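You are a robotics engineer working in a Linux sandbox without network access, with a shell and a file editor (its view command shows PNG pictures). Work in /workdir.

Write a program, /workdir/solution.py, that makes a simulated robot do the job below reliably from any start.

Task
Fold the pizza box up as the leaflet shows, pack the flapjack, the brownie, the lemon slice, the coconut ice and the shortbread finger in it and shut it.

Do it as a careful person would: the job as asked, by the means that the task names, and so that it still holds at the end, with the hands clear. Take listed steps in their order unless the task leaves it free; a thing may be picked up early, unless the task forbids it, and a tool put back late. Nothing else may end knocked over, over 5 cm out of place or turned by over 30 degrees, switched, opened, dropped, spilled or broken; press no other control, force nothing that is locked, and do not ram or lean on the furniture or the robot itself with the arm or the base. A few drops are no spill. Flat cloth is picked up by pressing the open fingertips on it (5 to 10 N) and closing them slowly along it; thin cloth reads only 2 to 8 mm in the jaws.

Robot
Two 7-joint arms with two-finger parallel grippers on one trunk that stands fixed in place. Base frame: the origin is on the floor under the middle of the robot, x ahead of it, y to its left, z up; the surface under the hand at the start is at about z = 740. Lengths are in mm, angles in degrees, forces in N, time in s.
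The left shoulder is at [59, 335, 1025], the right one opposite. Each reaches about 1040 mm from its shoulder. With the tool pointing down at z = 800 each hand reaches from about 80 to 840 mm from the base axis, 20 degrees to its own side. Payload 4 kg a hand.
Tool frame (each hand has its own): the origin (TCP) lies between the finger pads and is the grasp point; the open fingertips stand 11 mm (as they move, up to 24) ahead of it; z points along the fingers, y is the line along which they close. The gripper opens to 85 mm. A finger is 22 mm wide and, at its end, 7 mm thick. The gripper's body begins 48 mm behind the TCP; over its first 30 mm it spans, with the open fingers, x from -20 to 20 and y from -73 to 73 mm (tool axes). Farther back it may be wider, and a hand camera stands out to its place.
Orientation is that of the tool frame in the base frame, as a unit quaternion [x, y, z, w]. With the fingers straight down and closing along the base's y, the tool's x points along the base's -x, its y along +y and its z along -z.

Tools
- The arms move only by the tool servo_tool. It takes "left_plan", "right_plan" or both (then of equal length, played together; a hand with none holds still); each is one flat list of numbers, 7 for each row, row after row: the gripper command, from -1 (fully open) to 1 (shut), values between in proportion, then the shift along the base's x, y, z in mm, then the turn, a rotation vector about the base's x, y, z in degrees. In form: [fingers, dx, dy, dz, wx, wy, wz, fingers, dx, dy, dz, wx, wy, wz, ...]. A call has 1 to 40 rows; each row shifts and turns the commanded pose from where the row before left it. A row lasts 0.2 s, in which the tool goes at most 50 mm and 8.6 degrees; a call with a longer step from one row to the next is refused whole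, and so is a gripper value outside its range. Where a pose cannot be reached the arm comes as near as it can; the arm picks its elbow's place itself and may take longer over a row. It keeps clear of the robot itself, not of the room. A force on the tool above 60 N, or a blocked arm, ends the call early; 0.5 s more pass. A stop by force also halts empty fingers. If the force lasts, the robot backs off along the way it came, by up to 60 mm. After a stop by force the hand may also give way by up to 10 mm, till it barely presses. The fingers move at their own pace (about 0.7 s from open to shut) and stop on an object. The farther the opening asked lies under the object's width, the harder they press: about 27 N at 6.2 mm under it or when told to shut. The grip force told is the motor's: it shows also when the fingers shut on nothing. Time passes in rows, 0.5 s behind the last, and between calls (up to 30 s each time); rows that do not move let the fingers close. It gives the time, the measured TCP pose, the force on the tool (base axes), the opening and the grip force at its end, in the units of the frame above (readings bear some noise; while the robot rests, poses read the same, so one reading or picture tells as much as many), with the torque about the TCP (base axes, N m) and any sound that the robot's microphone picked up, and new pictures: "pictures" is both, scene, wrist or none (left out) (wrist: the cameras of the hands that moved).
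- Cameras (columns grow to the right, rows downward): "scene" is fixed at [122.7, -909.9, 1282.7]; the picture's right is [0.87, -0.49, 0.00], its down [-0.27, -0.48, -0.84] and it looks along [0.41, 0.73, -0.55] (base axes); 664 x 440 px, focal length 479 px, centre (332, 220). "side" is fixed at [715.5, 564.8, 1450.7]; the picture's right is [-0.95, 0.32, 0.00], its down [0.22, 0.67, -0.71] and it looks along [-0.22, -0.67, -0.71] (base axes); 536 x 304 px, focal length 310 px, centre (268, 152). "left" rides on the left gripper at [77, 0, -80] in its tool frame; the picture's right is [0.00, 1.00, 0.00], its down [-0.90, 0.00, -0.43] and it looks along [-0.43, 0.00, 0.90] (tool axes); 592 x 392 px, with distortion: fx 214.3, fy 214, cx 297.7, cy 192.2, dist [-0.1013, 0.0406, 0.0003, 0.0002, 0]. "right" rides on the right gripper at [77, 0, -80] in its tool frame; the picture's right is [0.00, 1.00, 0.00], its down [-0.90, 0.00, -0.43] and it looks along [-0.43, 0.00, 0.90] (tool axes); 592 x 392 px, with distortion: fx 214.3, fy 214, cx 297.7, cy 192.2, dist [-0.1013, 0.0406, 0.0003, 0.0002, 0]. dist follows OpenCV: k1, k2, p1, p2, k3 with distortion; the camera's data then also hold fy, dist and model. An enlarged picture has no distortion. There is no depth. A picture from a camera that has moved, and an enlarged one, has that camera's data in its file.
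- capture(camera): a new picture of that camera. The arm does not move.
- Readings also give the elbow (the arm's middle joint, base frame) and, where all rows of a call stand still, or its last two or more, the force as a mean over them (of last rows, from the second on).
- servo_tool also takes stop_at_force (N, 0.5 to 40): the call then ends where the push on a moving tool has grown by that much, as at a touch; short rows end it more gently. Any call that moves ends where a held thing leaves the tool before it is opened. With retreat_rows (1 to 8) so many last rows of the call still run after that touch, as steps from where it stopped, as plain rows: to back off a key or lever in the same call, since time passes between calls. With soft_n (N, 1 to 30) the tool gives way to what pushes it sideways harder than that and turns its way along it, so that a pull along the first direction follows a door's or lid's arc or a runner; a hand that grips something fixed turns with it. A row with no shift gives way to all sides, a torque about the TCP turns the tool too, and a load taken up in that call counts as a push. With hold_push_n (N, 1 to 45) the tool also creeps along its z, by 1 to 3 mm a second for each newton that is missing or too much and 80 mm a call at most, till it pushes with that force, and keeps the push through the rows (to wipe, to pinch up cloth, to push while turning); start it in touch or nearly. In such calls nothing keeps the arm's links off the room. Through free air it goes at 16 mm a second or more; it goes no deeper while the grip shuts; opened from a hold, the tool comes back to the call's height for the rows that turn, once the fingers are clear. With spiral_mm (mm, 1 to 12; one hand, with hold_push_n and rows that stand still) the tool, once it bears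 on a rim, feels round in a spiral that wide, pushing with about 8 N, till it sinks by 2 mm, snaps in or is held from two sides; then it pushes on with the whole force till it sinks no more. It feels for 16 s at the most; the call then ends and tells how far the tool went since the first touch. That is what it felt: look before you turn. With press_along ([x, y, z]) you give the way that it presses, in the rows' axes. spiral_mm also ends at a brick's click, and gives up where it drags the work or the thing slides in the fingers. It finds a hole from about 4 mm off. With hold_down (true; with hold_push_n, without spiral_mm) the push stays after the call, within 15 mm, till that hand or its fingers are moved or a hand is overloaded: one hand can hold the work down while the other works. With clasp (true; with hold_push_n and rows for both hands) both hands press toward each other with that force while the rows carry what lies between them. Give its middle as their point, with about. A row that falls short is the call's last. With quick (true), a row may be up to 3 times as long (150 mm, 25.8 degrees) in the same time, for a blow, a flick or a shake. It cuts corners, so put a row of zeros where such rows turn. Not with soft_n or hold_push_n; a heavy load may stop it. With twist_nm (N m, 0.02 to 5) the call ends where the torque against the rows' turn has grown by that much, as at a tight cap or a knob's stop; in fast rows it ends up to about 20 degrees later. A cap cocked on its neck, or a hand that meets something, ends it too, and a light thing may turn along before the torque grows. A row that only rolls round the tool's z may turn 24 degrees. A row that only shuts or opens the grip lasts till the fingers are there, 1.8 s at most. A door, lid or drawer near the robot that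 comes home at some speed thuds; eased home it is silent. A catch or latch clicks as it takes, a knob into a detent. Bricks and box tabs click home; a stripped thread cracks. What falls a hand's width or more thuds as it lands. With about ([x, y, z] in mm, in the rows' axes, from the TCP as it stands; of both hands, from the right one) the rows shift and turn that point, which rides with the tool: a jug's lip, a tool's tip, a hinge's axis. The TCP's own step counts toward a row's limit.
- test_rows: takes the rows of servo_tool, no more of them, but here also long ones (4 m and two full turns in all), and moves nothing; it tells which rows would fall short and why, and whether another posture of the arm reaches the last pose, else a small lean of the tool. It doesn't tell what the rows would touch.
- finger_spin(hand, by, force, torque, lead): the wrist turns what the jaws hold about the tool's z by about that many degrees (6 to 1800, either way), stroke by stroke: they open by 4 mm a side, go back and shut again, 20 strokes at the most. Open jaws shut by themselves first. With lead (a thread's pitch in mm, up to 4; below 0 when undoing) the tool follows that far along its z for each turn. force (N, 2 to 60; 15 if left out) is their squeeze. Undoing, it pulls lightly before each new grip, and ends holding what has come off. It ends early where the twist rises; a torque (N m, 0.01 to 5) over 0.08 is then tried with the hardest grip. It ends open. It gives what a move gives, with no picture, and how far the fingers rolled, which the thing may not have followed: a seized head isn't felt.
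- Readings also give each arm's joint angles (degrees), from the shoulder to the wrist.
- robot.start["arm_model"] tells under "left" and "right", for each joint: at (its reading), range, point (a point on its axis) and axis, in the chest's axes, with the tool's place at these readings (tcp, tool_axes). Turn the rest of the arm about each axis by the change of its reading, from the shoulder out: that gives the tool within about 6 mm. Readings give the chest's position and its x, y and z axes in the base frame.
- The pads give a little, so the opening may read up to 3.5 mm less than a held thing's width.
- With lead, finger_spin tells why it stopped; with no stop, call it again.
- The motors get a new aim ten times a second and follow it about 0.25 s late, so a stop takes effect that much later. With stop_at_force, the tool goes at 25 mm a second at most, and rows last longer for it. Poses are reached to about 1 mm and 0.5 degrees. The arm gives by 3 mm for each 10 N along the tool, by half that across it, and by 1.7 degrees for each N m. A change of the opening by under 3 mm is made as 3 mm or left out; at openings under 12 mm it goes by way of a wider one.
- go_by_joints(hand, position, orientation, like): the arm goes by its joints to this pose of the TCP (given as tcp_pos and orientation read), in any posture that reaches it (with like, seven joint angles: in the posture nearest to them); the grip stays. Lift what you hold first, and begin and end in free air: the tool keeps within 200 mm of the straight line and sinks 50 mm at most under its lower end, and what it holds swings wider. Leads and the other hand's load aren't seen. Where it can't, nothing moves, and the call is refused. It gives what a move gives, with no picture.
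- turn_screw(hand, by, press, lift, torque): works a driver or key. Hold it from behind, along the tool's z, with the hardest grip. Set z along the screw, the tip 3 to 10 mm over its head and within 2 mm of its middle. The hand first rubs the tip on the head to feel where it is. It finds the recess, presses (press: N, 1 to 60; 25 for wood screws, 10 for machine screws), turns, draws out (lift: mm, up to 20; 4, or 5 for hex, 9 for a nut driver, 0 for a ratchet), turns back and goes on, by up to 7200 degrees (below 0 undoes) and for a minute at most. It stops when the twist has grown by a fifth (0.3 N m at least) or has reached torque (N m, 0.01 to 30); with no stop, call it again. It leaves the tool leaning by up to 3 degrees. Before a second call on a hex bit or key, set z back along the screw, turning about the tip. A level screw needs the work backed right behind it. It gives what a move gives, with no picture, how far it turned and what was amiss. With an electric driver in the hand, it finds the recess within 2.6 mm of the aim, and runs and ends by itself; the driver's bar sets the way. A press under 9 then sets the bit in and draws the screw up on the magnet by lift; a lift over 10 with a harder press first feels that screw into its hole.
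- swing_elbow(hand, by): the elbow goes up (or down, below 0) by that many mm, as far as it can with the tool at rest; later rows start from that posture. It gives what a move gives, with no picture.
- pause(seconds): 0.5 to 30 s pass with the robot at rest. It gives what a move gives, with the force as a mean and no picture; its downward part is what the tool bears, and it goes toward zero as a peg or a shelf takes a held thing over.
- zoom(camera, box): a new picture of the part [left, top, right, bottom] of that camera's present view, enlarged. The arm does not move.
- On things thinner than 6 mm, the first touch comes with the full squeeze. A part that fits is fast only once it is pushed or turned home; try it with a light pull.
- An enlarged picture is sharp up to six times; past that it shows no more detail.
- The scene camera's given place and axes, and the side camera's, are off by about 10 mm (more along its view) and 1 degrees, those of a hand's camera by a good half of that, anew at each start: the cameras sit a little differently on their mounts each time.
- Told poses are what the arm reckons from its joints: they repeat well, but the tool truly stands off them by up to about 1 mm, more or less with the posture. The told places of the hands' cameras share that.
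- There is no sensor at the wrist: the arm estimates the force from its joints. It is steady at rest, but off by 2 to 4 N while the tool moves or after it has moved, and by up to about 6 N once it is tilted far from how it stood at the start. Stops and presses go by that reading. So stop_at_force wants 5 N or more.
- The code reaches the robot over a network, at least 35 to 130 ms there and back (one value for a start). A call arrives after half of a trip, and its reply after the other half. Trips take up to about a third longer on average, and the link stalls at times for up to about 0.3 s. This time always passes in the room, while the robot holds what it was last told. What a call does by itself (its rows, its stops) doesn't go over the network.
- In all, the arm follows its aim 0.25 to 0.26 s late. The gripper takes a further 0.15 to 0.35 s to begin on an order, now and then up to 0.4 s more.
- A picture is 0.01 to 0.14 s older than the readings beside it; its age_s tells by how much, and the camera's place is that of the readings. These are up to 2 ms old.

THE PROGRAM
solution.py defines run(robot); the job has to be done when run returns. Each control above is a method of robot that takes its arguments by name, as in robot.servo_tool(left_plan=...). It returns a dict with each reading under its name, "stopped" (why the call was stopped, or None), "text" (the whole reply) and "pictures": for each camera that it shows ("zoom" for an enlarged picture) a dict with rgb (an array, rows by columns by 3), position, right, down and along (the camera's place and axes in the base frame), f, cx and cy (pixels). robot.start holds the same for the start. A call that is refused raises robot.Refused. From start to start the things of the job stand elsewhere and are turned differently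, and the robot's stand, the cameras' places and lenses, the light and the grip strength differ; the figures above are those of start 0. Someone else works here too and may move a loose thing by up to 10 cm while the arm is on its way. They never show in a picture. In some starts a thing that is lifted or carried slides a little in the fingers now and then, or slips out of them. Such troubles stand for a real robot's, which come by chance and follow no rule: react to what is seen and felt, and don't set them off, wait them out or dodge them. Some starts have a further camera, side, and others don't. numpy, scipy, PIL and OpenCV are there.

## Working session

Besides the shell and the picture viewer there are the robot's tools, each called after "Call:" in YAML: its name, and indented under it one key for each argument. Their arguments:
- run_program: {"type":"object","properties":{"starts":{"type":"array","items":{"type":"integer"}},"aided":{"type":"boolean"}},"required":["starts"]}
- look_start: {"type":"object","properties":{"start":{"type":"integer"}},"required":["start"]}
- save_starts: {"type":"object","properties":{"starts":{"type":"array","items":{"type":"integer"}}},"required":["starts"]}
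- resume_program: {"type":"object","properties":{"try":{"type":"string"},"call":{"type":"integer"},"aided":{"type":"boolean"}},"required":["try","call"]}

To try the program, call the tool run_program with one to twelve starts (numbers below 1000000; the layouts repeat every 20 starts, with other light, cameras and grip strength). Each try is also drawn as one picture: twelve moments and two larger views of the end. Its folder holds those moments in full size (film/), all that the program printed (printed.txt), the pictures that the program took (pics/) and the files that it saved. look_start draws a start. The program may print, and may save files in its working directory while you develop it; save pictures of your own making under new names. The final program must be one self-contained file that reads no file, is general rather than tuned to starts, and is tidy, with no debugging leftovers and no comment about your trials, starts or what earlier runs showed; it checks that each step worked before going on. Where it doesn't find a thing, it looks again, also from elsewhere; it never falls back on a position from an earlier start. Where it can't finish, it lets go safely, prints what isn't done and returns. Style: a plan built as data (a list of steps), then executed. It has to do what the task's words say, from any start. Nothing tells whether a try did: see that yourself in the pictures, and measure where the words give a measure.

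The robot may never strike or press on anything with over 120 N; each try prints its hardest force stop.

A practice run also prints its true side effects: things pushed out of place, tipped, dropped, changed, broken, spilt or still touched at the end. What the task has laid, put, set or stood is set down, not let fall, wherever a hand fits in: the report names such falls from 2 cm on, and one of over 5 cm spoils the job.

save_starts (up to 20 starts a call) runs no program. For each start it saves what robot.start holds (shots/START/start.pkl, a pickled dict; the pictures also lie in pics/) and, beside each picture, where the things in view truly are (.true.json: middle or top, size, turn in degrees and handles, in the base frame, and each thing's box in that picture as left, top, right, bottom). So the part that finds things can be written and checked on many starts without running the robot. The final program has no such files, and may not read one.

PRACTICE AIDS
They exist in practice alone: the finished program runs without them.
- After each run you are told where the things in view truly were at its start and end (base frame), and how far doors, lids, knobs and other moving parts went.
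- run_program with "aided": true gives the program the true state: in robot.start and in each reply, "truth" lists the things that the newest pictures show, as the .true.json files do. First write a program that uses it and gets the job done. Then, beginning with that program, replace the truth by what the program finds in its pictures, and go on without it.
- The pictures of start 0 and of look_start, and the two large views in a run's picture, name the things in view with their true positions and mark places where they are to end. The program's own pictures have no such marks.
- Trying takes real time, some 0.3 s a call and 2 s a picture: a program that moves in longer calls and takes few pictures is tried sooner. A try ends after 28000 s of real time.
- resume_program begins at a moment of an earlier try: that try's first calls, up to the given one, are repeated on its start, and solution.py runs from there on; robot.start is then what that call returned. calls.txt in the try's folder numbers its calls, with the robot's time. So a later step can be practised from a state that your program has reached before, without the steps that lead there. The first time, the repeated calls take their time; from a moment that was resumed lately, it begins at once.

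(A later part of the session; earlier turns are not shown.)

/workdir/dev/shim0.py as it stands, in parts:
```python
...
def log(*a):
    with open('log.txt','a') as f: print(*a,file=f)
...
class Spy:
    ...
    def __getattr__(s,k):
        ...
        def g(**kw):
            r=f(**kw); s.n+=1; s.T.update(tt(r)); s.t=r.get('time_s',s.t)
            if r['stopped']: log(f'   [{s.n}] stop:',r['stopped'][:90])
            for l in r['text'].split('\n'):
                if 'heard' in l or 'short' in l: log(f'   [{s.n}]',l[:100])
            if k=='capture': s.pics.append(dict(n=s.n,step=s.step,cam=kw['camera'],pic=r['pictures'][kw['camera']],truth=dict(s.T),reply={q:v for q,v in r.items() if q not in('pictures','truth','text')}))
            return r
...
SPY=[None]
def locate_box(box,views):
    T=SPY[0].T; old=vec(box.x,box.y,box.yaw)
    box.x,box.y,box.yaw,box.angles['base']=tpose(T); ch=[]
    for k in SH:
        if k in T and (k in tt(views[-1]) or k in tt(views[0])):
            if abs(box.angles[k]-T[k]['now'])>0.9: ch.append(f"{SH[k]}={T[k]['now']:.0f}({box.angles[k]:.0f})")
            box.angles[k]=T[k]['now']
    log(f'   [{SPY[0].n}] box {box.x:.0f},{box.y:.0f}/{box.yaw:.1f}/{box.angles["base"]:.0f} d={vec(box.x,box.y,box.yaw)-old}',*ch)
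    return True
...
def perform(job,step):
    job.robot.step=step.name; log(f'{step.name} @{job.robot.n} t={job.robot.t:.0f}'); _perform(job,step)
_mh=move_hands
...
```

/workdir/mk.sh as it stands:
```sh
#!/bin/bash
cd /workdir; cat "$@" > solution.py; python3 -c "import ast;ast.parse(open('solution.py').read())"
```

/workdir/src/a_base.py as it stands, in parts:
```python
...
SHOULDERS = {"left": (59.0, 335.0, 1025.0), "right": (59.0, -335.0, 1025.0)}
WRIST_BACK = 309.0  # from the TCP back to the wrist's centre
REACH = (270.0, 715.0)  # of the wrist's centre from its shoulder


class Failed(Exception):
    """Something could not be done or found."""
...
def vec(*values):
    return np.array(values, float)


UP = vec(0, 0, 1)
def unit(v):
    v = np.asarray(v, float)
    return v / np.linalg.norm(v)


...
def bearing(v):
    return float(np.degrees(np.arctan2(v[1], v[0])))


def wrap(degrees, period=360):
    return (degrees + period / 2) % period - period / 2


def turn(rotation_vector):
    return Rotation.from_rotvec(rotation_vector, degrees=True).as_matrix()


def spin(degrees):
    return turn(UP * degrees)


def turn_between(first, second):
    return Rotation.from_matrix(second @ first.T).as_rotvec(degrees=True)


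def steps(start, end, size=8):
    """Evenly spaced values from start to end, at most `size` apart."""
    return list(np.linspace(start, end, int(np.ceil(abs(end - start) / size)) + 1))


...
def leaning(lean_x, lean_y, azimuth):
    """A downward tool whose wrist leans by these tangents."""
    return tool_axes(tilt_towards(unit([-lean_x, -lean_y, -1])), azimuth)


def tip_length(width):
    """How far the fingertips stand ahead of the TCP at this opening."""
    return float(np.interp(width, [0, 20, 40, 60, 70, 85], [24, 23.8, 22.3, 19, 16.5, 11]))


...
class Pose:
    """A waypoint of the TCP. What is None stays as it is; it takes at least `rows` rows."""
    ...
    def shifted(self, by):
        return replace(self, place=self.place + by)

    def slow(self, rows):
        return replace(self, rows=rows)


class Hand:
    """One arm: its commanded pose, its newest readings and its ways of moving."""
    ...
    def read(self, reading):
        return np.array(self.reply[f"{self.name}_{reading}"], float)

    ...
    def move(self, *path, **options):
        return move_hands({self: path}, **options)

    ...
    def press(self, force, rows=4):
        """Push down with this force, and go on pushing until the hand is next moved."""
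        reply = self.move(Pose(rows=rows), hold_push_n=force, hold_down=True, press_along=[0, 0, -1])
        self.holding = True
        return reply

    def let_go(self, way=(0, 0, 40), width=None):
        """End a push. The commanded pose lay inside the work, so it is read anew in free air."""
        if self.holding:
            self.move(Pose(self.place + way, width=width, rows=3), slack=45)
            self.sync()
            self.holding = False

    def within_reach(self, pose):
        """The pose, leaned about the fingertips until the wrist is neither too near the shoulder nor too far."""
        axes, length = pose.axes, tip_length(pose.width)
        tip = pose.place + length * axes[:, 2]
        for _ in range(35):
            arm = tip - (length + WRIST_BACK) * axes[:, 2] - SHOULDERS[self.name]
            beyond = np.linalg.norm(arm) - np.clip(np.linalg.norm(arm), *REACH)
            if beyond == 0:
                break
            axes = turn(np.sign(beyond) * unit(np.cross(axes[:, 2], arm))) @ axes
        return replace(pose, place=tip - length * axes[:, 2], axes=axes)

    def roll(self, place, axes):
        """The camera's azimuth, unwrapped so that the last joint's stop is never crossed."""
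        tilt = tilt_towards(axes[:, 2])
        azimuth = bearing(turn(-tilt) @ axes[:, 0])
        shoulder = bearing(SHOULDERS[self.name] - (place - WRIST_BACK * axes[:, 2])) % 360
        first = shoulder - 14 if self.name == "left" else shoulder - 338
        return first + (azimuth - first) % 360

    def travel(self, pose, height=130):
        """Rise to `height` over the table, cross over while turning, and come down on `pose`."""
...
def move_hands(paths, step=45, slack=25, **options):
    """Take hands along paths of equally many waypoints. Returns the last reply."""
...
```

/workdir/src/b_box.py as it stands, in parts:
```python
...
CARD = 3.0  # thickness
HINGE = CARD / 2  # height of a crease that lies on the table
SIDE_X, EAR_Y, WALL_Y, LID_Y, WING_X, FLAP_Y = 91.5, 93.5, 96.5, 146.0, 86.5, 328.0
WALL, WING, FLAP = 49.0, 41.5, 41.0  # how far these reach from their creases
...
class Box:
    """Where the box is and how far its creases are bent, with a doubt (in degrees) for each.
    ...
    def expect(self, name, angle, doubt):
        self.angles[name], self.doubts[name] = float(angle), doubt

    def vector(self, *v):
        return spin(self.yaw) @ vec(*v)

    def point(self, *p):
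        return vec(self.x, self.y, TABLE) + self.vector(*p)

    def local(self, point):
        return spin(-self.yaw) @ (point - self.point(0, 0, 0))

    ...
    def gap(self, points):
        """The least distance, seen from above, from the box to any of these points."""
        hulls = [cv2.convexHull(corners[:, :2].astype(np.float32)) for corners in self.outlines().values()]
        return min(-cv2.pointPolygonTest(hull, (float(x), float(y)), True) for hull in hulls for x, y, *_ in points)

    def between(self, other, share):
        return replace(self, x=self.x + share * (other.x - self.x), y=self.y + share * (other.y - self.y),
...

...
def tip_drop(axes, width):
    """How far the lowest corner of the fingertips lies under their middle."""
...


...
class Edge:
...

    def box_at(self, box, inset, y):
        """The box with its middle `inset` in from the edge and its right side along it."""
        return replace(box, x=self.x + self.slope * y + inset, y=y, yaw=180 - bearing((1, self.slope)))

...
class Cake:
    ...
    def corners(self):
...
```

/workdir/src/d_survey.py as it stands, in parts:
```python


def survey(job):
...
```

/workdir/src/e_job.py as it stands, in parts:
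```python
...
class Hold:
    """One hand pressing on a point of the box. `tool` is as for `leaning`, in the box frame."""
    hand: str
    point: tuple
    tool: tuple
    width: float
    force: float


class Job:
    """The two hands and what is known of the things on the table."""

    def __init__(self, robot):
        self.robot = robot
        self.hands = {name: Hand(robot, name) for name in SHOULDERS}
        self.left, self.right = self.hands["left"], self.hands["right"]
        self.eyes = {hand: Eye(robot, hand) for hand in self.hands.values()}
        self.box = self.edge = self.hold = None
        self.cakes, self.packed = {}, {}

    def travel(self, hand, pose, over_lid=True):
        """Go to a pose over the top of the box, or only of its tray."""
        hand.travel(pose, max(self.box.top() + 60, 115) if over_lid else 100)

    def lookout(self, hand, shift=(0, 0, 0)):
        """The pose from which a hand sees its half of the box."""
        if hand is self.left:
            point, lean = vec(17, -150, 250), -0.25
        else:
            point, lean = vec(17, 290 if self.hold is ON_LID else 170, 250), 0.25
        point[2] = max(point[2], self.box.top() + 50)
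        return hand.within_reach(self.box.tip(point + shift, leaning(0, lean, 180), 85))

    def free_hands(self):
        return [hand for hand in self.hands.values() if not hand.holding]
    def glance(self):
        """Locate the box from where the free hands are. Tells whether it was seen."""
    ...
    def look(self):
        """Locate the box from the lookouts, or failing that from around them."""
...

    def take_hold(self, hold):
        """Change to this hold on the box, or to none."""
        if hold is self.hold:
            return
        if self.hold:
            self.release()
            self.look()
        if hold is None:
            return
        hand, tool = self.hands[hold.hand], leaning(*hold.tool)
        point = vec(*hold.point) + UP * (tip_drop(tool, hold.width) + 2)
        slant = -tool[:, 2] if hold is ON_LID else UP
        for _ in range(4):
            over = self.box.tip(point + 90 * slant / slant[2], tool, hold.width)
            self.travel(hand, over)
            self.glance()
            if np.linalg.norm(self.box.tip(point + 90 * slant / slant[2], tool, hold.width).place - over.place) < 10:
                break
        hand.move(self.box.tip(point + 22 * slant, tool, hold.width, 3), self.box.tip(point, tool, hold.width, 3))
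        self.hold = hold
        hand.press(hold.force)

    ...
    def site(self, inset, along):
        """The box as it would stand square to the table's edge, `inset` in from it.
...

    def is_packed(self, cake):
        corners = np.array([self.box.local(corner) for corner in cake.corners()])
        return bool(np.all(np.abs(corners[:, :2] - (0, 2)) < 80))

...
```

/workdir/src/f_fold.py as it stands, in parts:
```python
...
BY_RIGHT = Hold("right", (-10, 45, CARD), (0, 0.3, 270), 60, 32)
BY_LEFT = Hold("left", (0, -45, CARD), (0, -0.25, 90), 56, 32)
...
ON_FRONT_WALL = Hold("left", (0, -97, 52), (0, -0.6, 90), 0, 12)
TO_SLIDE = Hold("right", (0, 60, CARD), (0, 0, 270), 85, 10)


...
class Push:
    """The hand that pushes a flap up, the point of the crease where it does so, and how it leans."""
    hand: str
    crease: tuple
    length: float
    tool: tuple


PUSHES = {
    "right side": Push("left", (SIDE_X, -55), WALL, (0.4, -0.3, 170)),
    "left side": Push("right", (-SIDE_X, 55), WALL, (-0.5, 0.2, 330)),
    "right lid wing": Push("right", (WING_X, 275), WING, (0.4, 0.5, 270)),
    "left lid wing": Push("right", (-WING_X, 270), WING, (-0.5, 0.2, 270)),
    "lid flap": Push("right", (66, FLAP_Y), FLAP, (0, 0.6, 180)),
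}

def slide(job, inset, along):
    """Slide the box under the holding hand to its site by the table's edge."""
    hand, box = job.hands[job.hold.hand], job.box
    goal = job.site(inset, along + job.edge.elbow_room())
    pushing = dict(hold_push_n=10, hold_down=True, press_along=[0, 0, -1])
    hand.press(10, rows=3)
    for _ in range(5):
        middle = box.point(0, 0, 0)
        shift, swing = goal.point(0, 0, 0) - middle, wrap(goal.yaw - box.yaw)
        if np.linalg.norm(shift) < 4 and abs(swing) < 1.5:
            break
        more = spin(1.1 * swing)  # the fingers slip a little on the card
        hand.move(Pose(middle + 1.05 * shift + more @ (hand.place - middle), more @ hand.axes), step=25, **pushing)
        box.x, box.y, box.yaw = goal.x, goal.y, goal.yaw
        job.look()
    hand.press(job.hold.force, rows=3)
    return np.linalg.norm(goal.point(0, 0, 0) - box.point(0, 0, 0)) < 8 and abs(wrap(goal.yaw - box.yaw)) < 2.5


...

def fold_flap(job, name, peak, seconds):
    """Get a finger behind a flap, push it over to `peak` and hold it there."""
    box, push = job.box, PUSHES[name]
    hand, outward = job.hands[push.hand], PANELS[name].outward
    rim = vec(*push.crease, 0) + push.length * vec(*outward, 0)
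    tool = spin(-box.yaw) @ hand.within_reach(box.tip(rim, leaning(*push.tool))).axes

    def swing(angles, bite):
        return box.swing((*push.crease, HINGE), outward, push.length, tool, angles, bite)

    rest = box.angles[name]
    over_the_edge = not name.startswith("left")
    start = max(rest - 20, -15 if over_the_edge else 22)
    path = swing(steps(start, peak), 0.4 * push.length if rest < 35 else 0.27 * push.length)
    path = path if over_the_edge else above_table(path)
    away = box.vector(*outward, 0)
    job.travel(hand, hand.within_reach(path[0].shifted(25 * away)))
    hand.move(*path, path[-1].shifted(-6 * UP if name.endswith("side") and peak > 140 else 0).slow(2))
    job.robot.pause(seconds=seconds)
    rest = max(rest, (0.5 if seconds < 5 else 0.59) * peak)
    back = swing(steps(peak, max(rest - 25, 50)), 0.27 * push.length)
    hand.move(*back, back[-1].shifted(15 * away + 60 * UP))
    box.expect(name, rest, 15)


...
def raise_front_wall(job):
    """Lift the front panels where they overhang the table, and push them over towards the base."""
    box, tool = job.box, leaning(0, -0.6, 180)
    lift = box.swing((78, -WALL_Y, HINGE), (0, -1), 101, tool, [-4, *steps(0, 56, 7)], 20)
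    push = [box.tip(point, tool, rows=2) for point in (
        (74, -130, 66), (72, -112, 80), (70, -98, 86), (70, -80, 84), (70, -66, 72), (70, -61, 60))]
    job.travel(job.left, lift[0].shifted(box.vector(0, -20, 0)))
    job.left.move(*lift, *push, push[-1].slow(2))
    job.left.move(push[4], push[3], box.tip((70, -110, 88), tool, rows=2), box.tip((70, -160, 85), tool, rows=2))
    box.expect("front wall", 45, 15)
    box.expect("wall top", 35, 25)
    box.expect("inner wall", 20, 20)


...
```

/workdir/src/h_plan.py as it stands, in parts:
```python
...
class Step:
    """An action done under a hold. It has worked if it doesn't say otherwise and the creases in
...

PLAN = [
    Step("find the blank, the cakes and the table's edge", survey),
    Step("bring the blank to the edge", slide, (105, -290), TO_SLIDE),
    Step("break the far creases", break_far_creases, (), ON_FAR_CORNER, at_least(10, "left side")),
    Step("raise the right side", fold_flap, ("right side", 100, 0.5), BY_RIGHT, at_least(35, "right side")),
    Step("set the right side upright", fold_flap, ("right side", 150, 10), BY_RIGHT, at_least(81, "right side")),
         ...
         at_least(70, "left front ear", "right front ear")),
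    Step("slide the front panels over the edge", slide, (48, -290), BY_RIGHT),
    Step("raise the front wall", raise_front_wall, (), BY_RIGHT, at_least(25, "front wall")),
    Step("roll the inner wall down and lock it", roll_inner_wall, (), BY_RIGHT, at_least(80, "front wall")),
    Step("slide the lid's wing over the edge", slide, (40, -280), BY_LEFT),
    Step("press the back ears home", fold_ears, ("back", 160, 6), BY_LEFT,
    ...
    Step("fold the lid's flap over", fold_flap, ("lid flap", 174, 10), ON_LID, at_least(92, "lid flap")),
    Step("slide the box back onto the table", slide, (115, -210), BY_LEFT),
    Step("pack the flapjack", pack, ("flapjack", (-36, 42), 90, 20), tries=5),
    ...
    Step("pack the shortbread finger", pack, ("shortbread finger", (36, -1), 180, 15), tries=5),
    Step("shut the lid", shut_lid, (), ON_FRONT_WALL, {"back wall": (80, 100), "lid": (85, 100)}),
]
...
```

View /workdir/m.png

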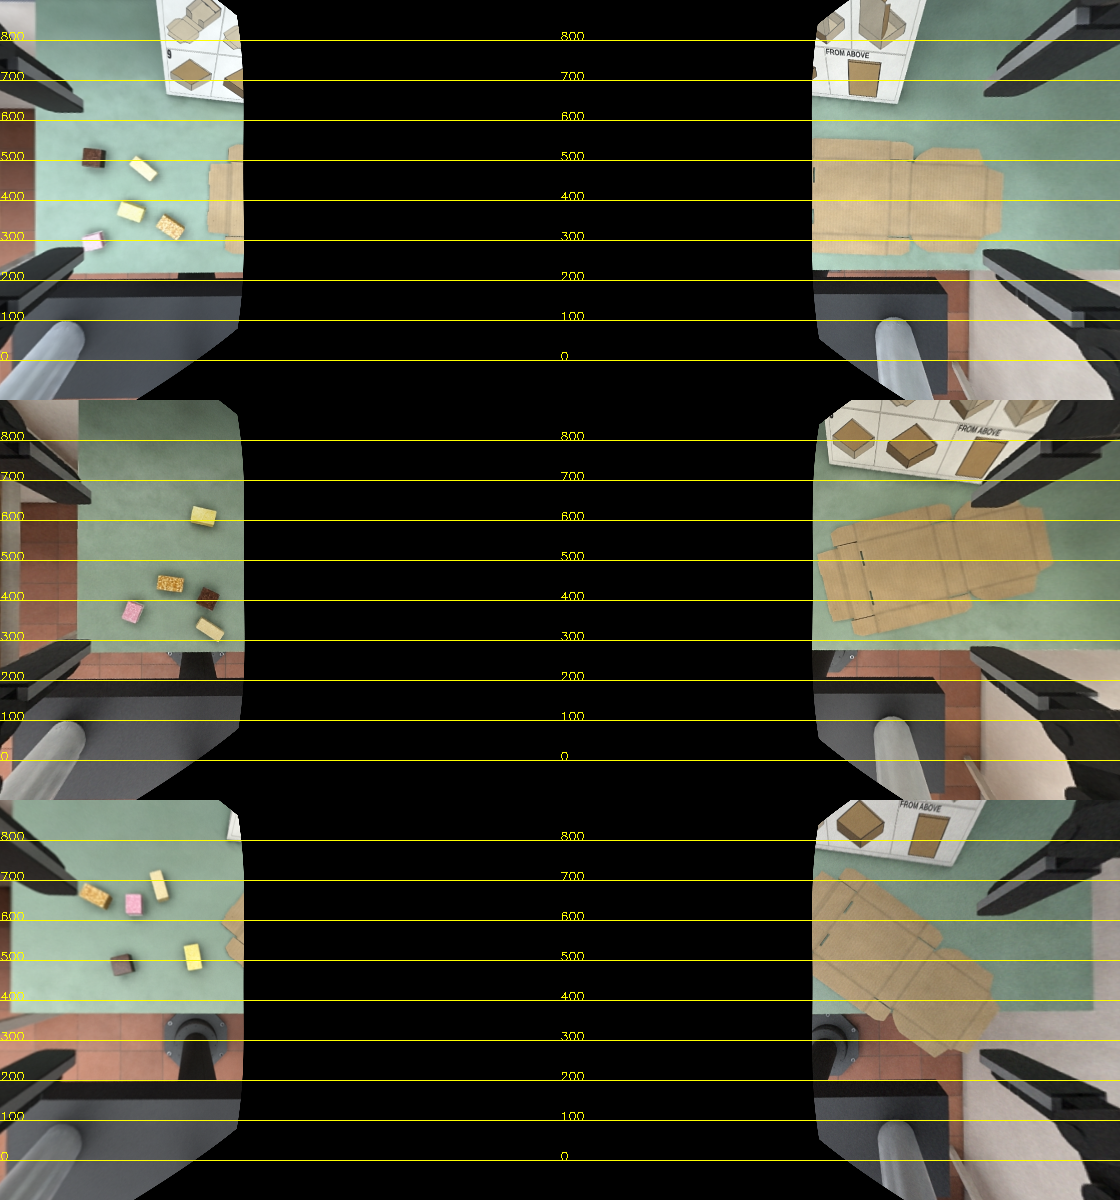

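```bash
cd /workdir
python3 - <<'E'
s=open('src/a_base.py').read()
a=s.index('    def within_reach'); b=s.index('    def roll(')
s=s[:a]+'''    def within_reach(self, pose):
        """The pose, leaned about the fingertips until the wrist is where the arm can have it."""
        axes, length = pose.axes, tip_length(pose.width)
        tip = pose.place + length * axes[:, 2]
        for _ in range(35):
            wrist = tip - (length + WRIST_BACK) * axes[:, 2]
            arm = wrist - SHOULDERS[self.name]
            beyond = np.linalg.norm(arm) - np.clip(np.linalg.norm(arm), *REACH)
            if wrist[0] < MAST_X and wrist[1] * SHOULDERS[self.name][1] < 0:
                way = vec(1, 0, 0)
            elif beyond:
                way = -beyond * arm
            else:
                break
            axes = turn(unit(np.cross(way, axes[:, 2]))) @ axes
        return replace(pose, place=tip - length * axes[:, 2], axes=axes)

'''+s[b:]
s=s.replace('''REACH = (270.0, 715.0)  # of the wrist's centre from its shoulder
''','''REACH = (270.0, 715.0)  # of the wrist's centre from its shoulder
MAST_X = 120.0  # a wrist that reaches across to the other side has to stay ahead of this
''')
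open('src/a_base.py','w').write(s)

s=open('src/b_box.py').read()
a=s.index('    def box_at('); b=s.index('# ----',a)
s=s[:a]+'''    def inset(self, point):
        return point[0] - self.x - self.slope * point[1]


'''+s[b:]
open('src/b_box.py','w').write(s)

s=open('src/e_job.py').read()
a=s.index('    def take_hold('); b=s.index('    def is_packed(')
s=s[:a]+'''    def approach(self, *holds):
        """Bring hands down to their holds, looking on the way whether the box is still there."""
        for _ in range(4):
            hovering = [hold.pose(self, 85) for hold in holds]
            for hold, pose in zip(holds, hovering):
                self.travel(self.hands[hold.hand], pose)
            self.glance()
            if all(np.linalg.norm(hold.pose(self, 85).place - pose.place) < 10 for hold, pose in zip(holds, hovering)):
                move_hands({self.hands[hold.hand]: [hold.pose(self, 22).slow(3), hold.pose(self, 2).slow(3)]
                            for hold in holds})
                return
        raise Failed("the box does not stay in its place")

    def take_hold(self, hold):
        """Change to this hold on the box, or to none."""
        if self.hold and hold is not self.hold:
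            self.release()
            self.look()
        if hold and hold is not self.hold:
            self.approach(hold)
            self.hold = hold
            self.hands[hold.hand].press(hold.force)

    def release(self):
        hand = self.hands[self.hold.hand]
        hand.let_go(70 * self.hold.way_up(hand.axes))
        self.hold = None

    def past_edge(self, y):
        """The x in the box frame at which a finger, at this y, hangs just clear of the table's edge."""
        return self.edge.inset(self.box.point(0, y, 0)) + 25

    def box_at(self, site):
        """The box as it would stand at a site, or as near to the right of it as the cakes allow."""
        cakes = [cake.corners()[:4] for cake in self.cakes.values() if not self.is_packed(cake)]
        wanted = site.y + site.spread * (self.edge.x - 320)
        for y in np.arange(wanted, wanted - 150, -10):
            x = max(self.edge.x + self.edge.slope * y + site.inset, site.least_x)
            goal = replace(self.box, x=x, y=y, yaw=180 - bearing((1, self.edge.slope)))
            on_the_way = [self.box.between(goal, share) for share in np.linspace(0.1, 1, 10)]
            if all(goal.gap(cake) >= site.room and box.gap(cake) >= min(12, self.box.gap(cake) - 1)
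                   for cake in cakes for box in on_the_way):
                return goal
        raise Failed("the cakes leave no room for the box")

'''+s[b:]
s=s.replace('''    force: float


class Job''','''    force: float

    def way_up(self, axes):
        """The way to come and go: along the fingers where they lean over the tray, else straight."""
        return -axes[:, 2] / -axes[2, 2] if self.tool[1] < -0.8 else UP

    def pose(self, job, height):
        pose = job.box.tip(self.point, leaning(*self.tool), self.width)
        if self.width == 0:
            pose = job.hands[self.hand].within_reach(pose)
        return pose.shifted(tip_drop(pose.axes, self.width) * UP + height * self.way_up(pose.axes))


@dataclass(frozen=True)
class Site:
    """A place for the box, square to the table's edge.

    Its middle is `inset` in from the edge, but `least_x` from the robot, and `room` from the cakes.
    The nearer the edge, the farther (by `spread`) it lies out past the right shoulder."""
    inset: float
    y: float
    least_x: float = 0
    spread: float = 0
    room: float = 15
    play: float = 5


class Job''')
open('src/e_job.py','w').write(s)

s=open('src/f_fold.py').read()
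s=s.replace('''TO_SLIDE = Hold("right", (0, 60, CARD), (0, 0, 270), 85, 10)
''','''ROUND_FRONT_WALL = Hold("left", (0, -93, 34), (0, 0, 180), 40, 0)
''')
s=s.replace("(0.4, -0.3, 170)),","(0.4, -0.3, 90)),").replace('''"lid flap": Push("right", (66, FLAP_Y)''','''"lid flap": Push("right", (70, FLAP_Y)''')
a=s.index('def slide('); b=s.index('def fold_flap(')
s=s[:a]+'''def is_at(box, goal, site):
    off = goal.local(box.point(0, 0, 0))
    return abs(off[0]) < site.play and abs(off[1]) < 3 * site.play and abs(wrap(goal.yaw - box.yaw)) < site.play / 3


def drag(job, site):
    """Drag the open blank to a site, with one finger pressing on its base and one on its lid."""
    box, goal = job.box, job.box_at(site)
    if is_at(box, goal, site):
        return True
    on_lid = next((y for y in (270, 230, 190) if job.edge.inset(box.point(0, y, 0)) > 30), 150)
    job.approach(Hold("left", (0, -30, CARD), (0, -0.2, 180), 0, 10),
                 Hold("right", (0, on_lid, CARD), (0, 0.2, 180), 0, 10))
    pushing = dict(hold_push_n=10, hold_down=True, press_along=[0, 0, -1])
    move_hands({hand: [Pose(rows=4)] for hand in job.free_hands()}, **pushing)
    paths = {}
    for hand in job.free_hands():
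        hand.holding, tip = True, hand.place + tip_length(0) * hand.axes[:, 2]
        stages = [box.between(goal, share) for share in np.linspace(0.2, 1.12, 5)]  # the fingers slip a little
        paths[hand] = [Pose(hand.place + stage.point(*box.local(tip)) - tip) for stage in stages]
    move_hands(paths, step=25, **pushing)
    for hand in paths:
        hand.let_go(70 * UP)
    box.x, box.y, box.yaw = goal.x, goal.y, goal.yaw
    job.look()
    return is_at(box, goal, site)


def slide(job, site):
    """Slide the locked tray to a site by its front wall."""
    box, goal, hand = job.box, job.box_at(site), job.left
    if is_at(box, goal, site):
        return True
    job.approach(ROUND_FRONT_WALL)
    hand.grip(0, rows=5)
    grip = box.local(hand.place), spin(-box.yaw) @ hand.axes
    hand.move(Pose(goal.point(*grip[0]), spin(goal.yaw) @ grip[1]), step=25)
    hand.grip(ROUND_FRONT_WALL.width)
    hand.move(Pose(hand.place + 70 * UP))
    box.x, box.y, box.yaw = goal.x, goal.y, goal.yaw
    job.look()
    return is_at(box, goal, site)


def break_far_creases(job):
    """Tip the blank up against its held far corner, so that the far flaps come to stand off the table."""
    box, push = job.box, PUSHES["right side"]
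    path = box.swing((-SIDE_X, push.crease[1], HINGE), (1, 0), 2 * SIDE_X + WALL, push.axes(job, (1, 0)),
                     [-1.5, *steps(0, 65, 6.5)], 26)
    job.travel(job.left, path[0].shifted(box.vector(11, 0, 0)))
    job.left.move(*path, path[-1].slow(5))
    job.left.move(*path[:2:-1], path[3].shifted(box.vector(15, 0, -15)), path[3].shifted(box.vector(25, 0, 40)))
    job.release()
    box.expect("left side", 18, 10)
    box.expect("left lid wing", 16, 10)


'''+s[b:]
s=s.replace('''    length: float
    tool: tuple


PUSHES''','''    length: float
    tool: tuple

    def axes(self, job, outward):
        """The tool's axes in the box frame, such that the hand can get to the flap's edge."""
        rim = vec(*self.crease, 0) + self.length * vec(*outward, 0)
        return spin(-job.box.yaw) @ job.hands[self.hand].within_reach(job.box.tip(rim, leaning(*self.tool))).axes


PUSHES''')
s=s.replace('''    rim = vec(*push.crease, 0) + push.length * vec(*outward, 0)
    tool = spin(-box.yaw) @ hand.within_reach(box.tip(rim, leaning(*push.tool))).axes
''','''    tool = push.axes(job, outward)
''')
s=s.replace("start = max(rest - 20, -15 if over_the_edge else 22)","start = max(rest - 20, -6 if over_the_edge else 22)")
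s=s.replace("job.travel(hand, hand.within_reach(path[0].shifted(25 * away)))","job.travel(hand, path[0].shifted((11 if name == \"right side\" else 20) * away))")
s=s.replace('''lift = box.swing((78, -WALL_Y, HINGE), (0, -1), 101, tool, [-4, *steps(0, 56, 7)], 20)''','''lift = box.swing((job.past_edge(-190), -WALL_Y, HINGE), (0, -1), 101, tool, [-3, *steps(0, 56, 7)], 20)''')
s=s.replace("(74, -130, 66), (72, -112, 80)","(72, -130, 66), (71, -112, 80)")
open('src/f_fold.py','w').write(s)

s=open('src/h_plan.py').read()
s=s.replace('''PLAN = [''','''SIDE_OUT = Site(105, -290, least_x=330)
FRONT_OUT = Site(48, -285, spread=0.55)
TO_PACK = Site(100, -200, least_x=435, room=45, play=10)

PLAN = [''')
s=s.replace('''slide, (105, -290), TO_SLIDE),''','''drag, (SIDE_OUT,), tries=6),''')
s=s.replace('''    Step("raise the right side"''','''    Step("set the blank back to the edge", drag, (SIDE_OUT,), tries=6),
    Step("raise the right side"''')
s=s.replace("slide, (48, -290), BY_RIGHT),","drag, (FRONT_OUT,), tries=6),")
s=s.replace('''"slide the front panels over''','''"bring the front panels over''')
s=s.replace("slide, (40, -280), BY_LEFT),","slide, (FRONT_OUT,)),").replace('''"slide the lid's wing over''','''"bring the lid's wing over''')
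s=s.replace("slide, (115, -210), BY_LEFT),","slide, (TO_PACK,)),")
s=s.replace('''    Step("shut the lid"''','''    Step("bring the box between the hands", slide, (TO_PACK,)),
    Step("shut the lid"''')
open('src/h_plan.py','w').write(s)
s=open('dev/shim0.py').read()
s=s.replace("if r['stopped']: log(","if r['stopped'] and 'held thing' not in r['stopped']: log(").replace("l[:100])","l.replace('out of reach, approached as far as the arm can','')[:150])")
s=s.replace("    log(f'   [{SPY[0].n}] box","    if ch or np.abs(vec(box.x,box.y,box.yaw)-old).max()>1.5: log(f'   [{SPY[0].n}] box")
s=s.replace("log(f'{step.name} @{job.robot.n} t={job.robot.t:.0f}')","log(f'{step.name} @{job.robot.n}')")
open('dev/shim0.py','w').write(s)
E
cat > mk0.sh <<'E'
#!/bin/bash
cd /workdir; ./mk.sh src/a_base.py src/b_box.py src/d_survey.py src/e_job.py src/f_fold.py src/g_pack.py src/h_plan.py dev/shim0.py "$@"
E
chmod +x mk0.sh; ./mk0.sh; python3 dev/dry.py 18 6 0 5| uniq
```

```text
The box is folded, packed and shut.
== 18 212
end 281 536.1000000000001 real 1
The box is folded, packed and shut.
== 6 222
end 281 534.9000000000002 real 1
The box is folded, packed and shut.
== 0 372
   raise the left side @55 reach right 533..735
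   set the left side upright @7 reach right 533..734
end 281 535.7 real 1
The box is folded, packed and shut.
== 5 272
end 281 529.7 real 1
```

Call:
run_program:
  starts: [18,0,16]
  aided: true

```text
start 18: the program ran to its end; ended at 58 s after 35 calls; force stops 0; side effects: none; picture: runs/037_start18/film.png
truly, at the start (base frame, mm): pizza box middle [403.0, -225.0, 741.0], turned 178.0 degrees; flapjack middle [342.0, 68.0, 749.0], turned -125.0 degrees; pizza box inside top [403.0, -226.0, 743.0], turned 178.0 degrees; brownie middle [510.0, 254.0, 750.0], turned -6.0 degrees; lemon slice middle [380.0, 163.0, 750.0], turned -110.0 degrees; coconut ice middle [308.0, 254.0, 750.0], turned -76.0 degrees; shortbread finger middle [484.0, 134.0, 748.0], turned 51.0 degrees; pizza box front wall middle [407.0, -104.0, 741.0], turned to -0.0 degrees (shut 90.0, open 0.0); pizza box wall top middle [408.0, -77.0, 741.0], turned to -0.0 degrees (shut 90.0, open 0.0); pizza box left front ear middle [523.0, -107.0, 741.0], turned to -0.0 degrees (shut 90.0, open 0.0); pizza box inner wall middle [410.0, -50.0, 741.0], turned to 0.0 degrees (shut 90.0, open 0.0); pizza box left side middle [518.0, -229.0, 741.0], turned to 0.0 degrees (shut 90.0, open 0.0); pizza box right front ear middle [292.0, -98.0, 741.0], turned to -0.0 degrees (shut 90.0, open 0.0); pizza box right side middle [287.0, -220.0, 741.0], turned to 0.0 degrees (shut 90.0, open 0.0); box leaflet middle [743.0, -140.0, 873.0], turned -96.0 degrees; pizza box back wall middle [398.0, -345.0, 741.0], turned to -0.0 degrees (shut 90.0, open 0.0)
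truly, at the end (base frame, mm): pizza box middle [334.0, -291.0, 742.0], turned 179.0 degrees; flapjack middle [342.0, 68.0, 749.0], turned -125.0 degrees; pizza box inside top [334.0, -292.0, 743.0], turned 179.0 degrees; brownie middle [510.0, 254.0, 750.0], turned -6.0 degrees; lemon slice middle [380.0, 163.0, 750.0], turned -110.0 degrees; coconut ice middle [308.0, 254.0, 750.0], turned -76.0 degrees; shortbread finger middle [484.0, 134.0, 748.0], turned 51.0 degrees; pizza box left back ear middle [448.0, -412.0, 742.0], turned to -0.0 degrees (shut 90.0, open 0.0); pizza box right side middle [218.0, -289.0, 742.0], turned to 0.0 degrees (shut 90.0, open 0.0); pizza box left lid wing middle [437.0, -531.0, 742.0], turned to -0.0 degrees (shut 90.0, open 0.0); pizza box right front ear middle [220.0, -167.0, 742.0], turned to 0.0 degrees (shut 90.0, open 0.0); pizza box back wall middle [333.0, -411.0, 742.0], turned to -0.0 degrees (shut 90.0, open 0.0); pizza box lid middle [331.0, -527.0, 742.0], turned to 0.0 degrees (shut 90.0, open 0.0); pizza box front wall middle [335.0, -170.0, 742.0], turned to 0.0 degrees (shut 90.0, open 0.0); pizza box left side middle [449.0, -292.0, 742.0], turned to -0.0 degrees (shut 90.0, open 0.0); pizza box wall top middle [335.0, -142.0, 742.0], turned to 0.0 degrees (shut 90.0, open 0.0)
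truly, parts that move: pizza box front wall turns from 90 (shut) to 0 (open) degrees: -0 at the start, -0 to -0 on the way, 0 at the end; pizza box wall top turns from 90 (shut) to 0 (open) degrees: -0 at the start, -0 to -0 on the way, 0 at the end; pizza box left front ear turns from 90 (shut) to 0 (open) degrees: -0 at the start, -0 to -0 on the way, 0 at the end; pizza box inner wall turns from 90 (shut) to 0 (open) degrees: 0 at the start, 0 to 0 on the way, 0 at the end; pizza box left side turns from 90 (shut) to 0 (open) degrees: 0 at the start, 0 to 0.1 on the way, -0 at the end; pizza box right front ear turns from 90 (shut) to 0 (open) degrees: -0 at the start, -0 to -0 on the way, 0 at the end; pizza box right side turns from 90 (shut) to 0 (open) degrees: 0 at the start, 0 to 0 on the way, 0 at the end; pizza box back wall turns from 90 (shut) to 0 (open) degrees: -0 at the start, -0 to -0 on the way, -0 at the end
Could not break the far creases: the left hand fell short of its goal.
Not done: break the far creases; set the blank back to the edge; raise the right side; set the right side upright; raise the left side; set the left side upright; fold the back ears in; fold the front ears in; bring the front panels over the edge; raise the front wall; roll the inner wall down and lock it; bring the lid's wing over the edge; press the back ears home; raise the back wall; fold the left wing; fold the right wing; raise the lid's flap; fold the lid's flap over; slide the box back onto the table; pack the flapjack; pack the brownie; pack the lemon slice; pack the coconut ice; pack the shortbread finger; bring the box between the hands; shut the lid

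start 0: the program ran to its end; ended at 55 s after 34 calls; force stops 1, the hardest at 68 N; side effects: none; picture: runs/037_start0/film.png
truly, at the start (base frame, mm): pizza box middle [543.0, -259.0, 741.0], turned 143.0 degrees; flapjack middle [649.0, 249.0, 749.0], turned 63.0 degrees; pizza box inside top [542.0, -260.0, 743.0], turned 143.0 degrees; brownie middle [488.0, 184.0, 750.0], turned 104.0 degrees; lemon slice middle [507.0, 18.0, 750.0], turned -170.0 degrees; coconut ice middle [630.0, 157.0, 750.0], turned -179.0 degrees; shortbread finger middle [676.0, 99.0, 748.0], turned 16.0 degrees; pizza box right side middle [450.0, -190.0, 741.0], turned to 0.0 degrees (shut 90.0, open 0.0); pizza box back wall middle [471.0, -356.0, 741.0], turned to -0.0 degrees (shut 90.0, open 0.0); pizza box right back ear middle [379.0, -287.0, 741.0], turned to 0.0 degrees (shut 90.0, open 0.0); pizza box front wall middle [615.0, -162.0, 741.0], turned to -0.0 degrees (shut 90.0, open 0.0); pizza box right front ear middle [523.0, -92.0, 741.0], turned to -0.0 degrees (shut 90.0, open 0.0); pizza box left side middle [636.0, -328.0, 741.0], turned to -0.0 degrees (shut 90.0, open 0.0); pizza box wall top middle [632.0, -140.0, 741.0], turned to -0.0 degrees (shut 90.0, open 0.0); pizza box left back ear middle [564.0, -424.0, 741.0], turned to 0.0 degrees (shut 90.0, open 0.0); pizza box inner wall middle [648.0, -118.0, 741.0], turned to 0.0 degrees (shut 90.0, open 0.0)
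truly, at the end (base frame, mm): pizza box middle [500.0, -288.0, 742.0], turned 165.0 degrees; flapjack middle [649.0, 249.0, 749.0], turned 63.0 degrees; pizza box inside top [499.0, -290.0, 743.0], turned 165.0 degrees; brownie middle [488.0, 184.0, 750.0], turned 104.0 degrees; lemon slice middle [507.0, 18.0, 750.0], turned -170.0 degrees; coconut ice middle [630.0, 157.0, 750.0], turned -179.0 degrees; shortbread finger middle [676.0, 99.0, 748.0], turned 16.0 degrees; pizza box left back ear middle [580.0, -434.0, 742.0], turned to -0.0 degrees (shut 90.0, open 0.0); pizza box right front ear middle [420.0, -140.0, 742.0], turned to 0.0 degrees (shut 90.0, open 0.0); pizza box right side middle [388.0, -258.0, 742.0], turned to 0.0 degrees (shut 90.0, open 0.0); pizza box left lid wing middle [540.0, -547.0, 741.0], turned to -0.0 degrees (shut 90.0, open 0.0); pizza box back wall middle [469.0, -405.0, 742.0], turned to -0.0 degrees (shut 90.0, open 0.0); pizza box lid middle [439.0, -516.0, 742.0], turned to 0.0 degrees (shut 90.0, open 0.0); pizza box front wall middle [531.0, -171.0, 742.0], turned to 0.0 degrees (shut 90.0, open 0.0); pizza box left side middle [612.0, -318.0, 742.0], turned to -0.0 degrees (shut 90.0, open 0.0); pizza box wall top middle [538.0, -145.0, 742.0], turned to -0.0 degrees (shut 90.0, open 0.0)
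truly, parts that move: pizza box right side turns from 90 (shut) to 0 (open) degrees: 0 at the start, 0 to 0 on the way, 0 at the end; pizza box back wall turns from 90 (shut) to 0 (open) degrees: -0 at the start, -0 to -0 on the way, -0 at the end; pizza box right back ear turns from 90 (shut) to 0 (open) degrees: 0 at the start, 0 to 0 on the way, 0 at the end; pizza box front wall turns from 90 (shut) to 0 (open) degrees: -0 at the start, -0 to -0 on the way, 0 at the end; pizza box right front ear turns from 90 (shut) to 0 (open) degrees: -0 at the start, -0 to -0 on the way, 0 at the end; pizza box left side turns from 90 (shut) to 0 (open) degrees: -0 at the start, -0 to 0.1 on the way, -0 at the end; pizza box wall top turns from 90 (shut) to 0 (open) degrees: -0 at the start, -0 to -0 on the way, -0 at the end; pizza box left back ear turns from 90 (shut) to 0 (open) degrees: 0 at the start, 0 to 0.1 on the way, -0 at the end
Could not break the far creases: stopped in row 19 (left hand): the force on the tool passed its limit at 68 N (the readings are from after the stop); the commanded pose is now the measured one.
Not done: break the far creases; set the blank back to the edge; raise the right side; set the right side upright; raise the left side; set the left side upright; fold the back ears in; fold the front ears in; bring the front panels over the edge; raise the front wall; roll the inner wall down and lock it; bring the lid's wing over the edge; press the back ears home; raise the back wall; fold the left wing; fold the right wing; raise the lid's flap; fold the lid's flap over; slide the box back onto the table; pack the flapjack; pack the brownie; pack the lemon slice; pack the coconut ice; pack the shortbread finger; bring the box between the hands;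 shut the lid

start 16: the program ran to its end; ended at 473 s after 235 calls; force stops 1, the hardest at 82 N; side effects: none; picture: runs/037_start16/film.png
truly, at the start (base frame, mm): pizza box middle [427.0, -295.0, 741.0], turned -176.0 degrees; flapjack middle [625.0, -96.0, 749.0], turned -177.0 degrees; pizza box inside top [427.0, -297.0, 743.0], turned -176.0 degrees; brownie middle [475.0, 204.0, 750.0], turned -2.0 degrees; lemon slice middle [590.0, 62.0, 750.0], turned -37.0 degrees; coconut ice middle [458.0, 42.0, 750.0], turned 46.0 degrees; shortbread finger middle [351.0, 108.0, 748.0], turned -14.0 degrees; pizza box left side middle [542.0, -288.0, 741.0], turned to 0.0 degrees (shut 90.0, open 0.0); pizza box front wall middle [419.0, -175.0, 741.0], turned to -0.0 degrees (shut 90.0, open 0.0); pizza box left front ear middle [534.0, -166.0, 741.0], turned to -0.0 degrees (shut 90.0, open 0.0); pizza box wall top middle [418.0, -147.0, 741.0], turned to -0.0 degrees (shut 90.0, open 0.0); pizza box inner wall middle [416.0, -120.0, 741.0], turned to 0.0 degrees (shut 90.0, open 0.0); pizza box left back ear middle [550.0, -408.0, 741.0], turned to 0.0 degrees (shut 90.0, open 0.0); pizza box back wall middle [435.0, -416.0, 741.0], turned to -0.0 degrees (shut 90.0, open 0.0); pizza box right side middle [312.0, -302.0, 741.0], turned to 0.0 degrees (shut 90.0, open 0.0); pizza box right front ear middle [304.0, -180.0, 741.0], turned to -0.0 degrees (shut 90.0, open 0.0)
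truly, at the end (base frame, mm): pizza box middle [334.0, -315.0, 741.0], turned -180.0 degrees; flapjack middle [625.0, -96.0, 749.0], turned -177.0 degrees; pizza box inside top [334.0, -317.0, 743.0], turned -180.0 degrees; brownie middle [475.0, 204.0, 750.0], turned -2.0 degrees; lemon slice middle [590.0, 62.0, 750.0], turned -37.0 degrees; coconut ice middle [458.0, 42.0, 750.0], turned 46.0 degrees; shortbread finger middle [351.0, 108.0, 748.0], turned -14.0 degrees; pizza box lid flap middle [336.0, -646.0, 830.0], turned to 0.3 degrees (shut 90.0, open 0.0); pizza box lid middle [335.0, -542.0, 791.0], turned to -1.7 degrees (shut 90.0, open 0.0); pizza box left lid wing middle [433.0, -539.0, 807.0], turned to 57.0 degrees (shut 90.0, open 0.0); pizza box right lid wing middle [237.0, -540.0, 807.0], turned to 54.2 degrees (shut 90.0, open 0.0); pizza box back wall middle [335.0, -434.0, 751.0], turned to 22.1 degrees (shut 90.0, open 0.0); pizza box left back ear middle [399.0, -404.0, 766.0], turned to 96.5 degrees (shut 90.0, open 0.0); pizza box right back ear middle [270.0, -405.0, 766.0], turned to 96.5 degrees (shut 90.0, open 0.0); pizza box left side middle [425.0, -314.0, 766.0], turned to 89.9 degrees (shut 90.0, open 0.0); pizza box right side middle [242.0, -316.0, 766.0], turned to 89.5 degrees (shut 90.0, open 0.0)
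truly, parts that move: pizza box left side turns from 90 (shut) to 0 (open) degrees: 0 at the start, 0 to 146.3 on the way, 89.9 at the end; pizza box front wall turns from 90 (shut) to 0 (open) degrees: -0 at the start, -0 to 92.5 on the way, 89.4 at the end; pizza box left front ear turns from 90 (shut) to 0 (open) degrees: -0 at the start, -27.9 to 148.4 on the way, 89.6 at the end; pizza box wall top turns from 90 (shut) to 0 (open) degrees: -0 at the start, -0.2 to 98.4 on the way, 83.9 at the end; pizza box inner wall turns from 90 (shut) to 0 (open) degrees: 0 at the start, -0.1 to 108.8 on the way, 95.2 at the end; pizza box left back ear turns from 90 (shut) to 0 (open) degrees: 0 at the start, -27.9 to 164.2 on the way, 96.5 at the end; pizza box back wall turns from 90 (shut) to 0 (open) degrees: -0 at the start, -0 to 30.6 on the way, 22.1 at the end; pizza box right side turns from 90 (shut) to 0 (open) degrees: 0 at the start, 0 to 144.7 on the way, 89.5 at the end
Could not raise the lid's flap: stopped in row 1 (right hand): the force on the tool passed its limit at 82 N (the readings are from after the stop); the commanded pose is now the measured one.
Not done: raise the lid's flap; fold the lid's flap over; slide the box back onto the table; pack the flapjack; pack the brownie; pack the lemon slice; pack the coconut ice; pack the shortbread finger; bring the box between the hands; shut the lid
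```

```bash
cd /workdir; for s in 18 0 16; do echo == $s; cut -c1-170 runs/037_start$s/log.txt | tr '\n' '|' | sed -e 's/|   */ /g' | tr '|' '\n' | grep -v '@[0-9]*$'; done
```

```text
== 18
bring the blank to the edge @12 [25] box 334,-291/179.3/0 d=[ 4.  -1.  -0.7]
break the far creases @25 [31] left hand : row 17 (row 17: the arm would meet the robot's body; short by 39.0 mm and 0.0 degrees)
end 35 57.9 real 56
== 0
bring the blank to the edge @12 [25] box 499,-287/165.0/0 d=[ 22.   3. -15.]
break the far creases @25 [31] stop: stopped in row 19 (left hand): the force on the tool passed its limit at 68 N (the reading
end 34 55.4 real 54
== 16
bring the blank to the edge @12 [25] box 393,-293/180.7/0 d=[ 4.  -3.   0.7]
break the far creases @25 [31] left hand : row 17 (row 17: the arm would meet the robot's body; short by 13.0 mm and 0.0 degrees) [31] off left 14/0 [ 77.  52.  -9.  98.  69.  28. -54.] [-1.4 -1.   0. ] [40] box 407,-284/177.1/0 d=[14.   9.  -3.5] LW=15(16)
set the blank back to the edge @40 [44] box 407,-284/177.1/0 d=[0. 0. 0.] RS=1(0) LS=15(18) [53] box 397,-288/178.9/0 d=[ 8.   2.  -1.1]
raise the right side @53 [59] left hand : row 17 (row 17: the arm would meet the robot's body; short by 8.0 mm and 0.0 degrees) [59] off left 7/0 [ 78.  50.  -5. 101.  70.  23. -54.] [-0.9 -1.  -0.5]
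set the right side upright @65 [67] off left 9/0 [ 64.  49. -14.  94.  61.  28. -32.] [-8.7  5.8 12.9] [71] box 398,-289/178.9/0 d=[0. 0. 0.] RS=86(88) RB=-10(-0)
raise the left side @71 [77] box 398,-289/178.9/0 d=[0. 0. 0.] RF=-10(-0) [88] box 396,-291/177.8/0 d=[-2.  -2.  -1.1] LS=46(50)
set the left side upright @88 [91] off right 9/1 [-34.  64. -50.  83.  31.  77. 127.] [ 6.5 -3.7  9.1] [95] box 396,-292/177.8/0 d=[ 0. -1.  0.] LS=87(88) LF=-13(-0) LB=-13(-0)
fold the back ears in @95 [103] box 397,-292/177.8/0 d=[1. 0. 0.] RS=82(86) LS=83(87) RB=81(83) LB=82(83)
fold the front ears in @103 [122] box 397,-292/177.8/0 d=[0. 0. 0.] RF=82(83) LF=84(83)
bring the front panels over the edge @122 [141] box 338,-306/178.9/0 d=[ 6.  -1.2 -1.1]
raise the front wall @141 [151] box 338,-306/178.9/0 d=[0. 0. 0.] FW=48(45) WT=28(35)
roll the inner wall down and lock it @151 [154] off left 5/1 [ 12.  67. -54. 112. -20. -15.  -5.] [-0.1 -1.  12.8] [168] heard: click, click [171] box 338,-306/178.9/0 d=[0. 0. 0.] WT=84(90) IW=95(90)
press the back ears home @189 [202] box 333,-307/180.0/0 d=[ 1. -1.  0.] RB=97(93) LB=97(93)
fold the left wing @207 [213] box 333,-308/180.0/0 d=[0. 0. 0.] LID=-1(3) [216] box 333,-308/180.0/0 d=[0. 0. 0.] BW=31(25) [224] box 334,-314/180.0/22 d=[ 1. -6.  0.] BW=22(31) LW=57(55)
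fold the right wing @224 [230] box 334,-316/180.4/22 d=[-0.  -2.   0.4]
raise the lid's flap @230 [231] off right 24/1 [-82.  62. -24.  74.   7.  76.  62.] [-8.7  8.1 51. ] [232] stop: stopped in row 1 (right hand): the force on the tool passed its limit at 82 N (the reading
end 235 473.4 real 547
```

```bash
cd /workdir && cat > dev/x2.py <<'E'
def run(robot):
    h=Hand(robot,'left'); r=Hand(robot,'right'); r.move(Pose(vec(520,-560,1000)))
    h.travel(Pose(vec(330,-150,950),leaning(0,0.2,340),0),100)
    def test(h,X,Y,lx,ly,az,z):
        B=Box(X,Y,180); q=B.tip((0,0,z),leaning(lx,ly,az)); mid=B.tip((0,0,110),leaning(lx,ly,az))
        rows=[1,*(mid.place-h.place),*turn_between(h.axes,q.axes),1,*(q.place-mid.place),0,0,0]
        t=robot.test_rows(**{h.name+'_plan':[float(v) for v in rows]})['text']
        if 'fall short' not in t: return 'ok'
        k='O' if 'the other' in t else 'B' if 'meet the rob' in t else 'J'
        m=re.search(r'short by ([\d.]+)',t); return k+('!' if 'row 1' in t else '')+str(round(float(m.group(1))))
    for az in (170,90,130,215):
        for lx,ly in ((0,-0.6),(0.15,-0.3),(0.25,-0.3),(0.4,-0.3),(0.25,0)):
            log(az,lx,ly,*[f"{X}:{test(h,X,-235,lx,ly,az,-25)}" for X in (175,190,205,220,240)])
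    r.travel(Pose(vec(250,-600,950),leaning(0,-0.3,0),0),100)
    for az in (190,270):
        for Y in (-420,-470,-510):
            log('R',az,Y,*[f"{X}:{test(r,X,Y,0.4,0.8,az,-25)}" for X in (165,190,220,260)])
E
cat src/a_base.py src/b_box.py > /tmp/x.py; echo "def log(*a):
    with open('log.txt','a') as f: print(*a,file=f)" >> /tmp/x.py; ./mk.sh /tmp/x.py dev/x2.py
```

```text
(no output)
```

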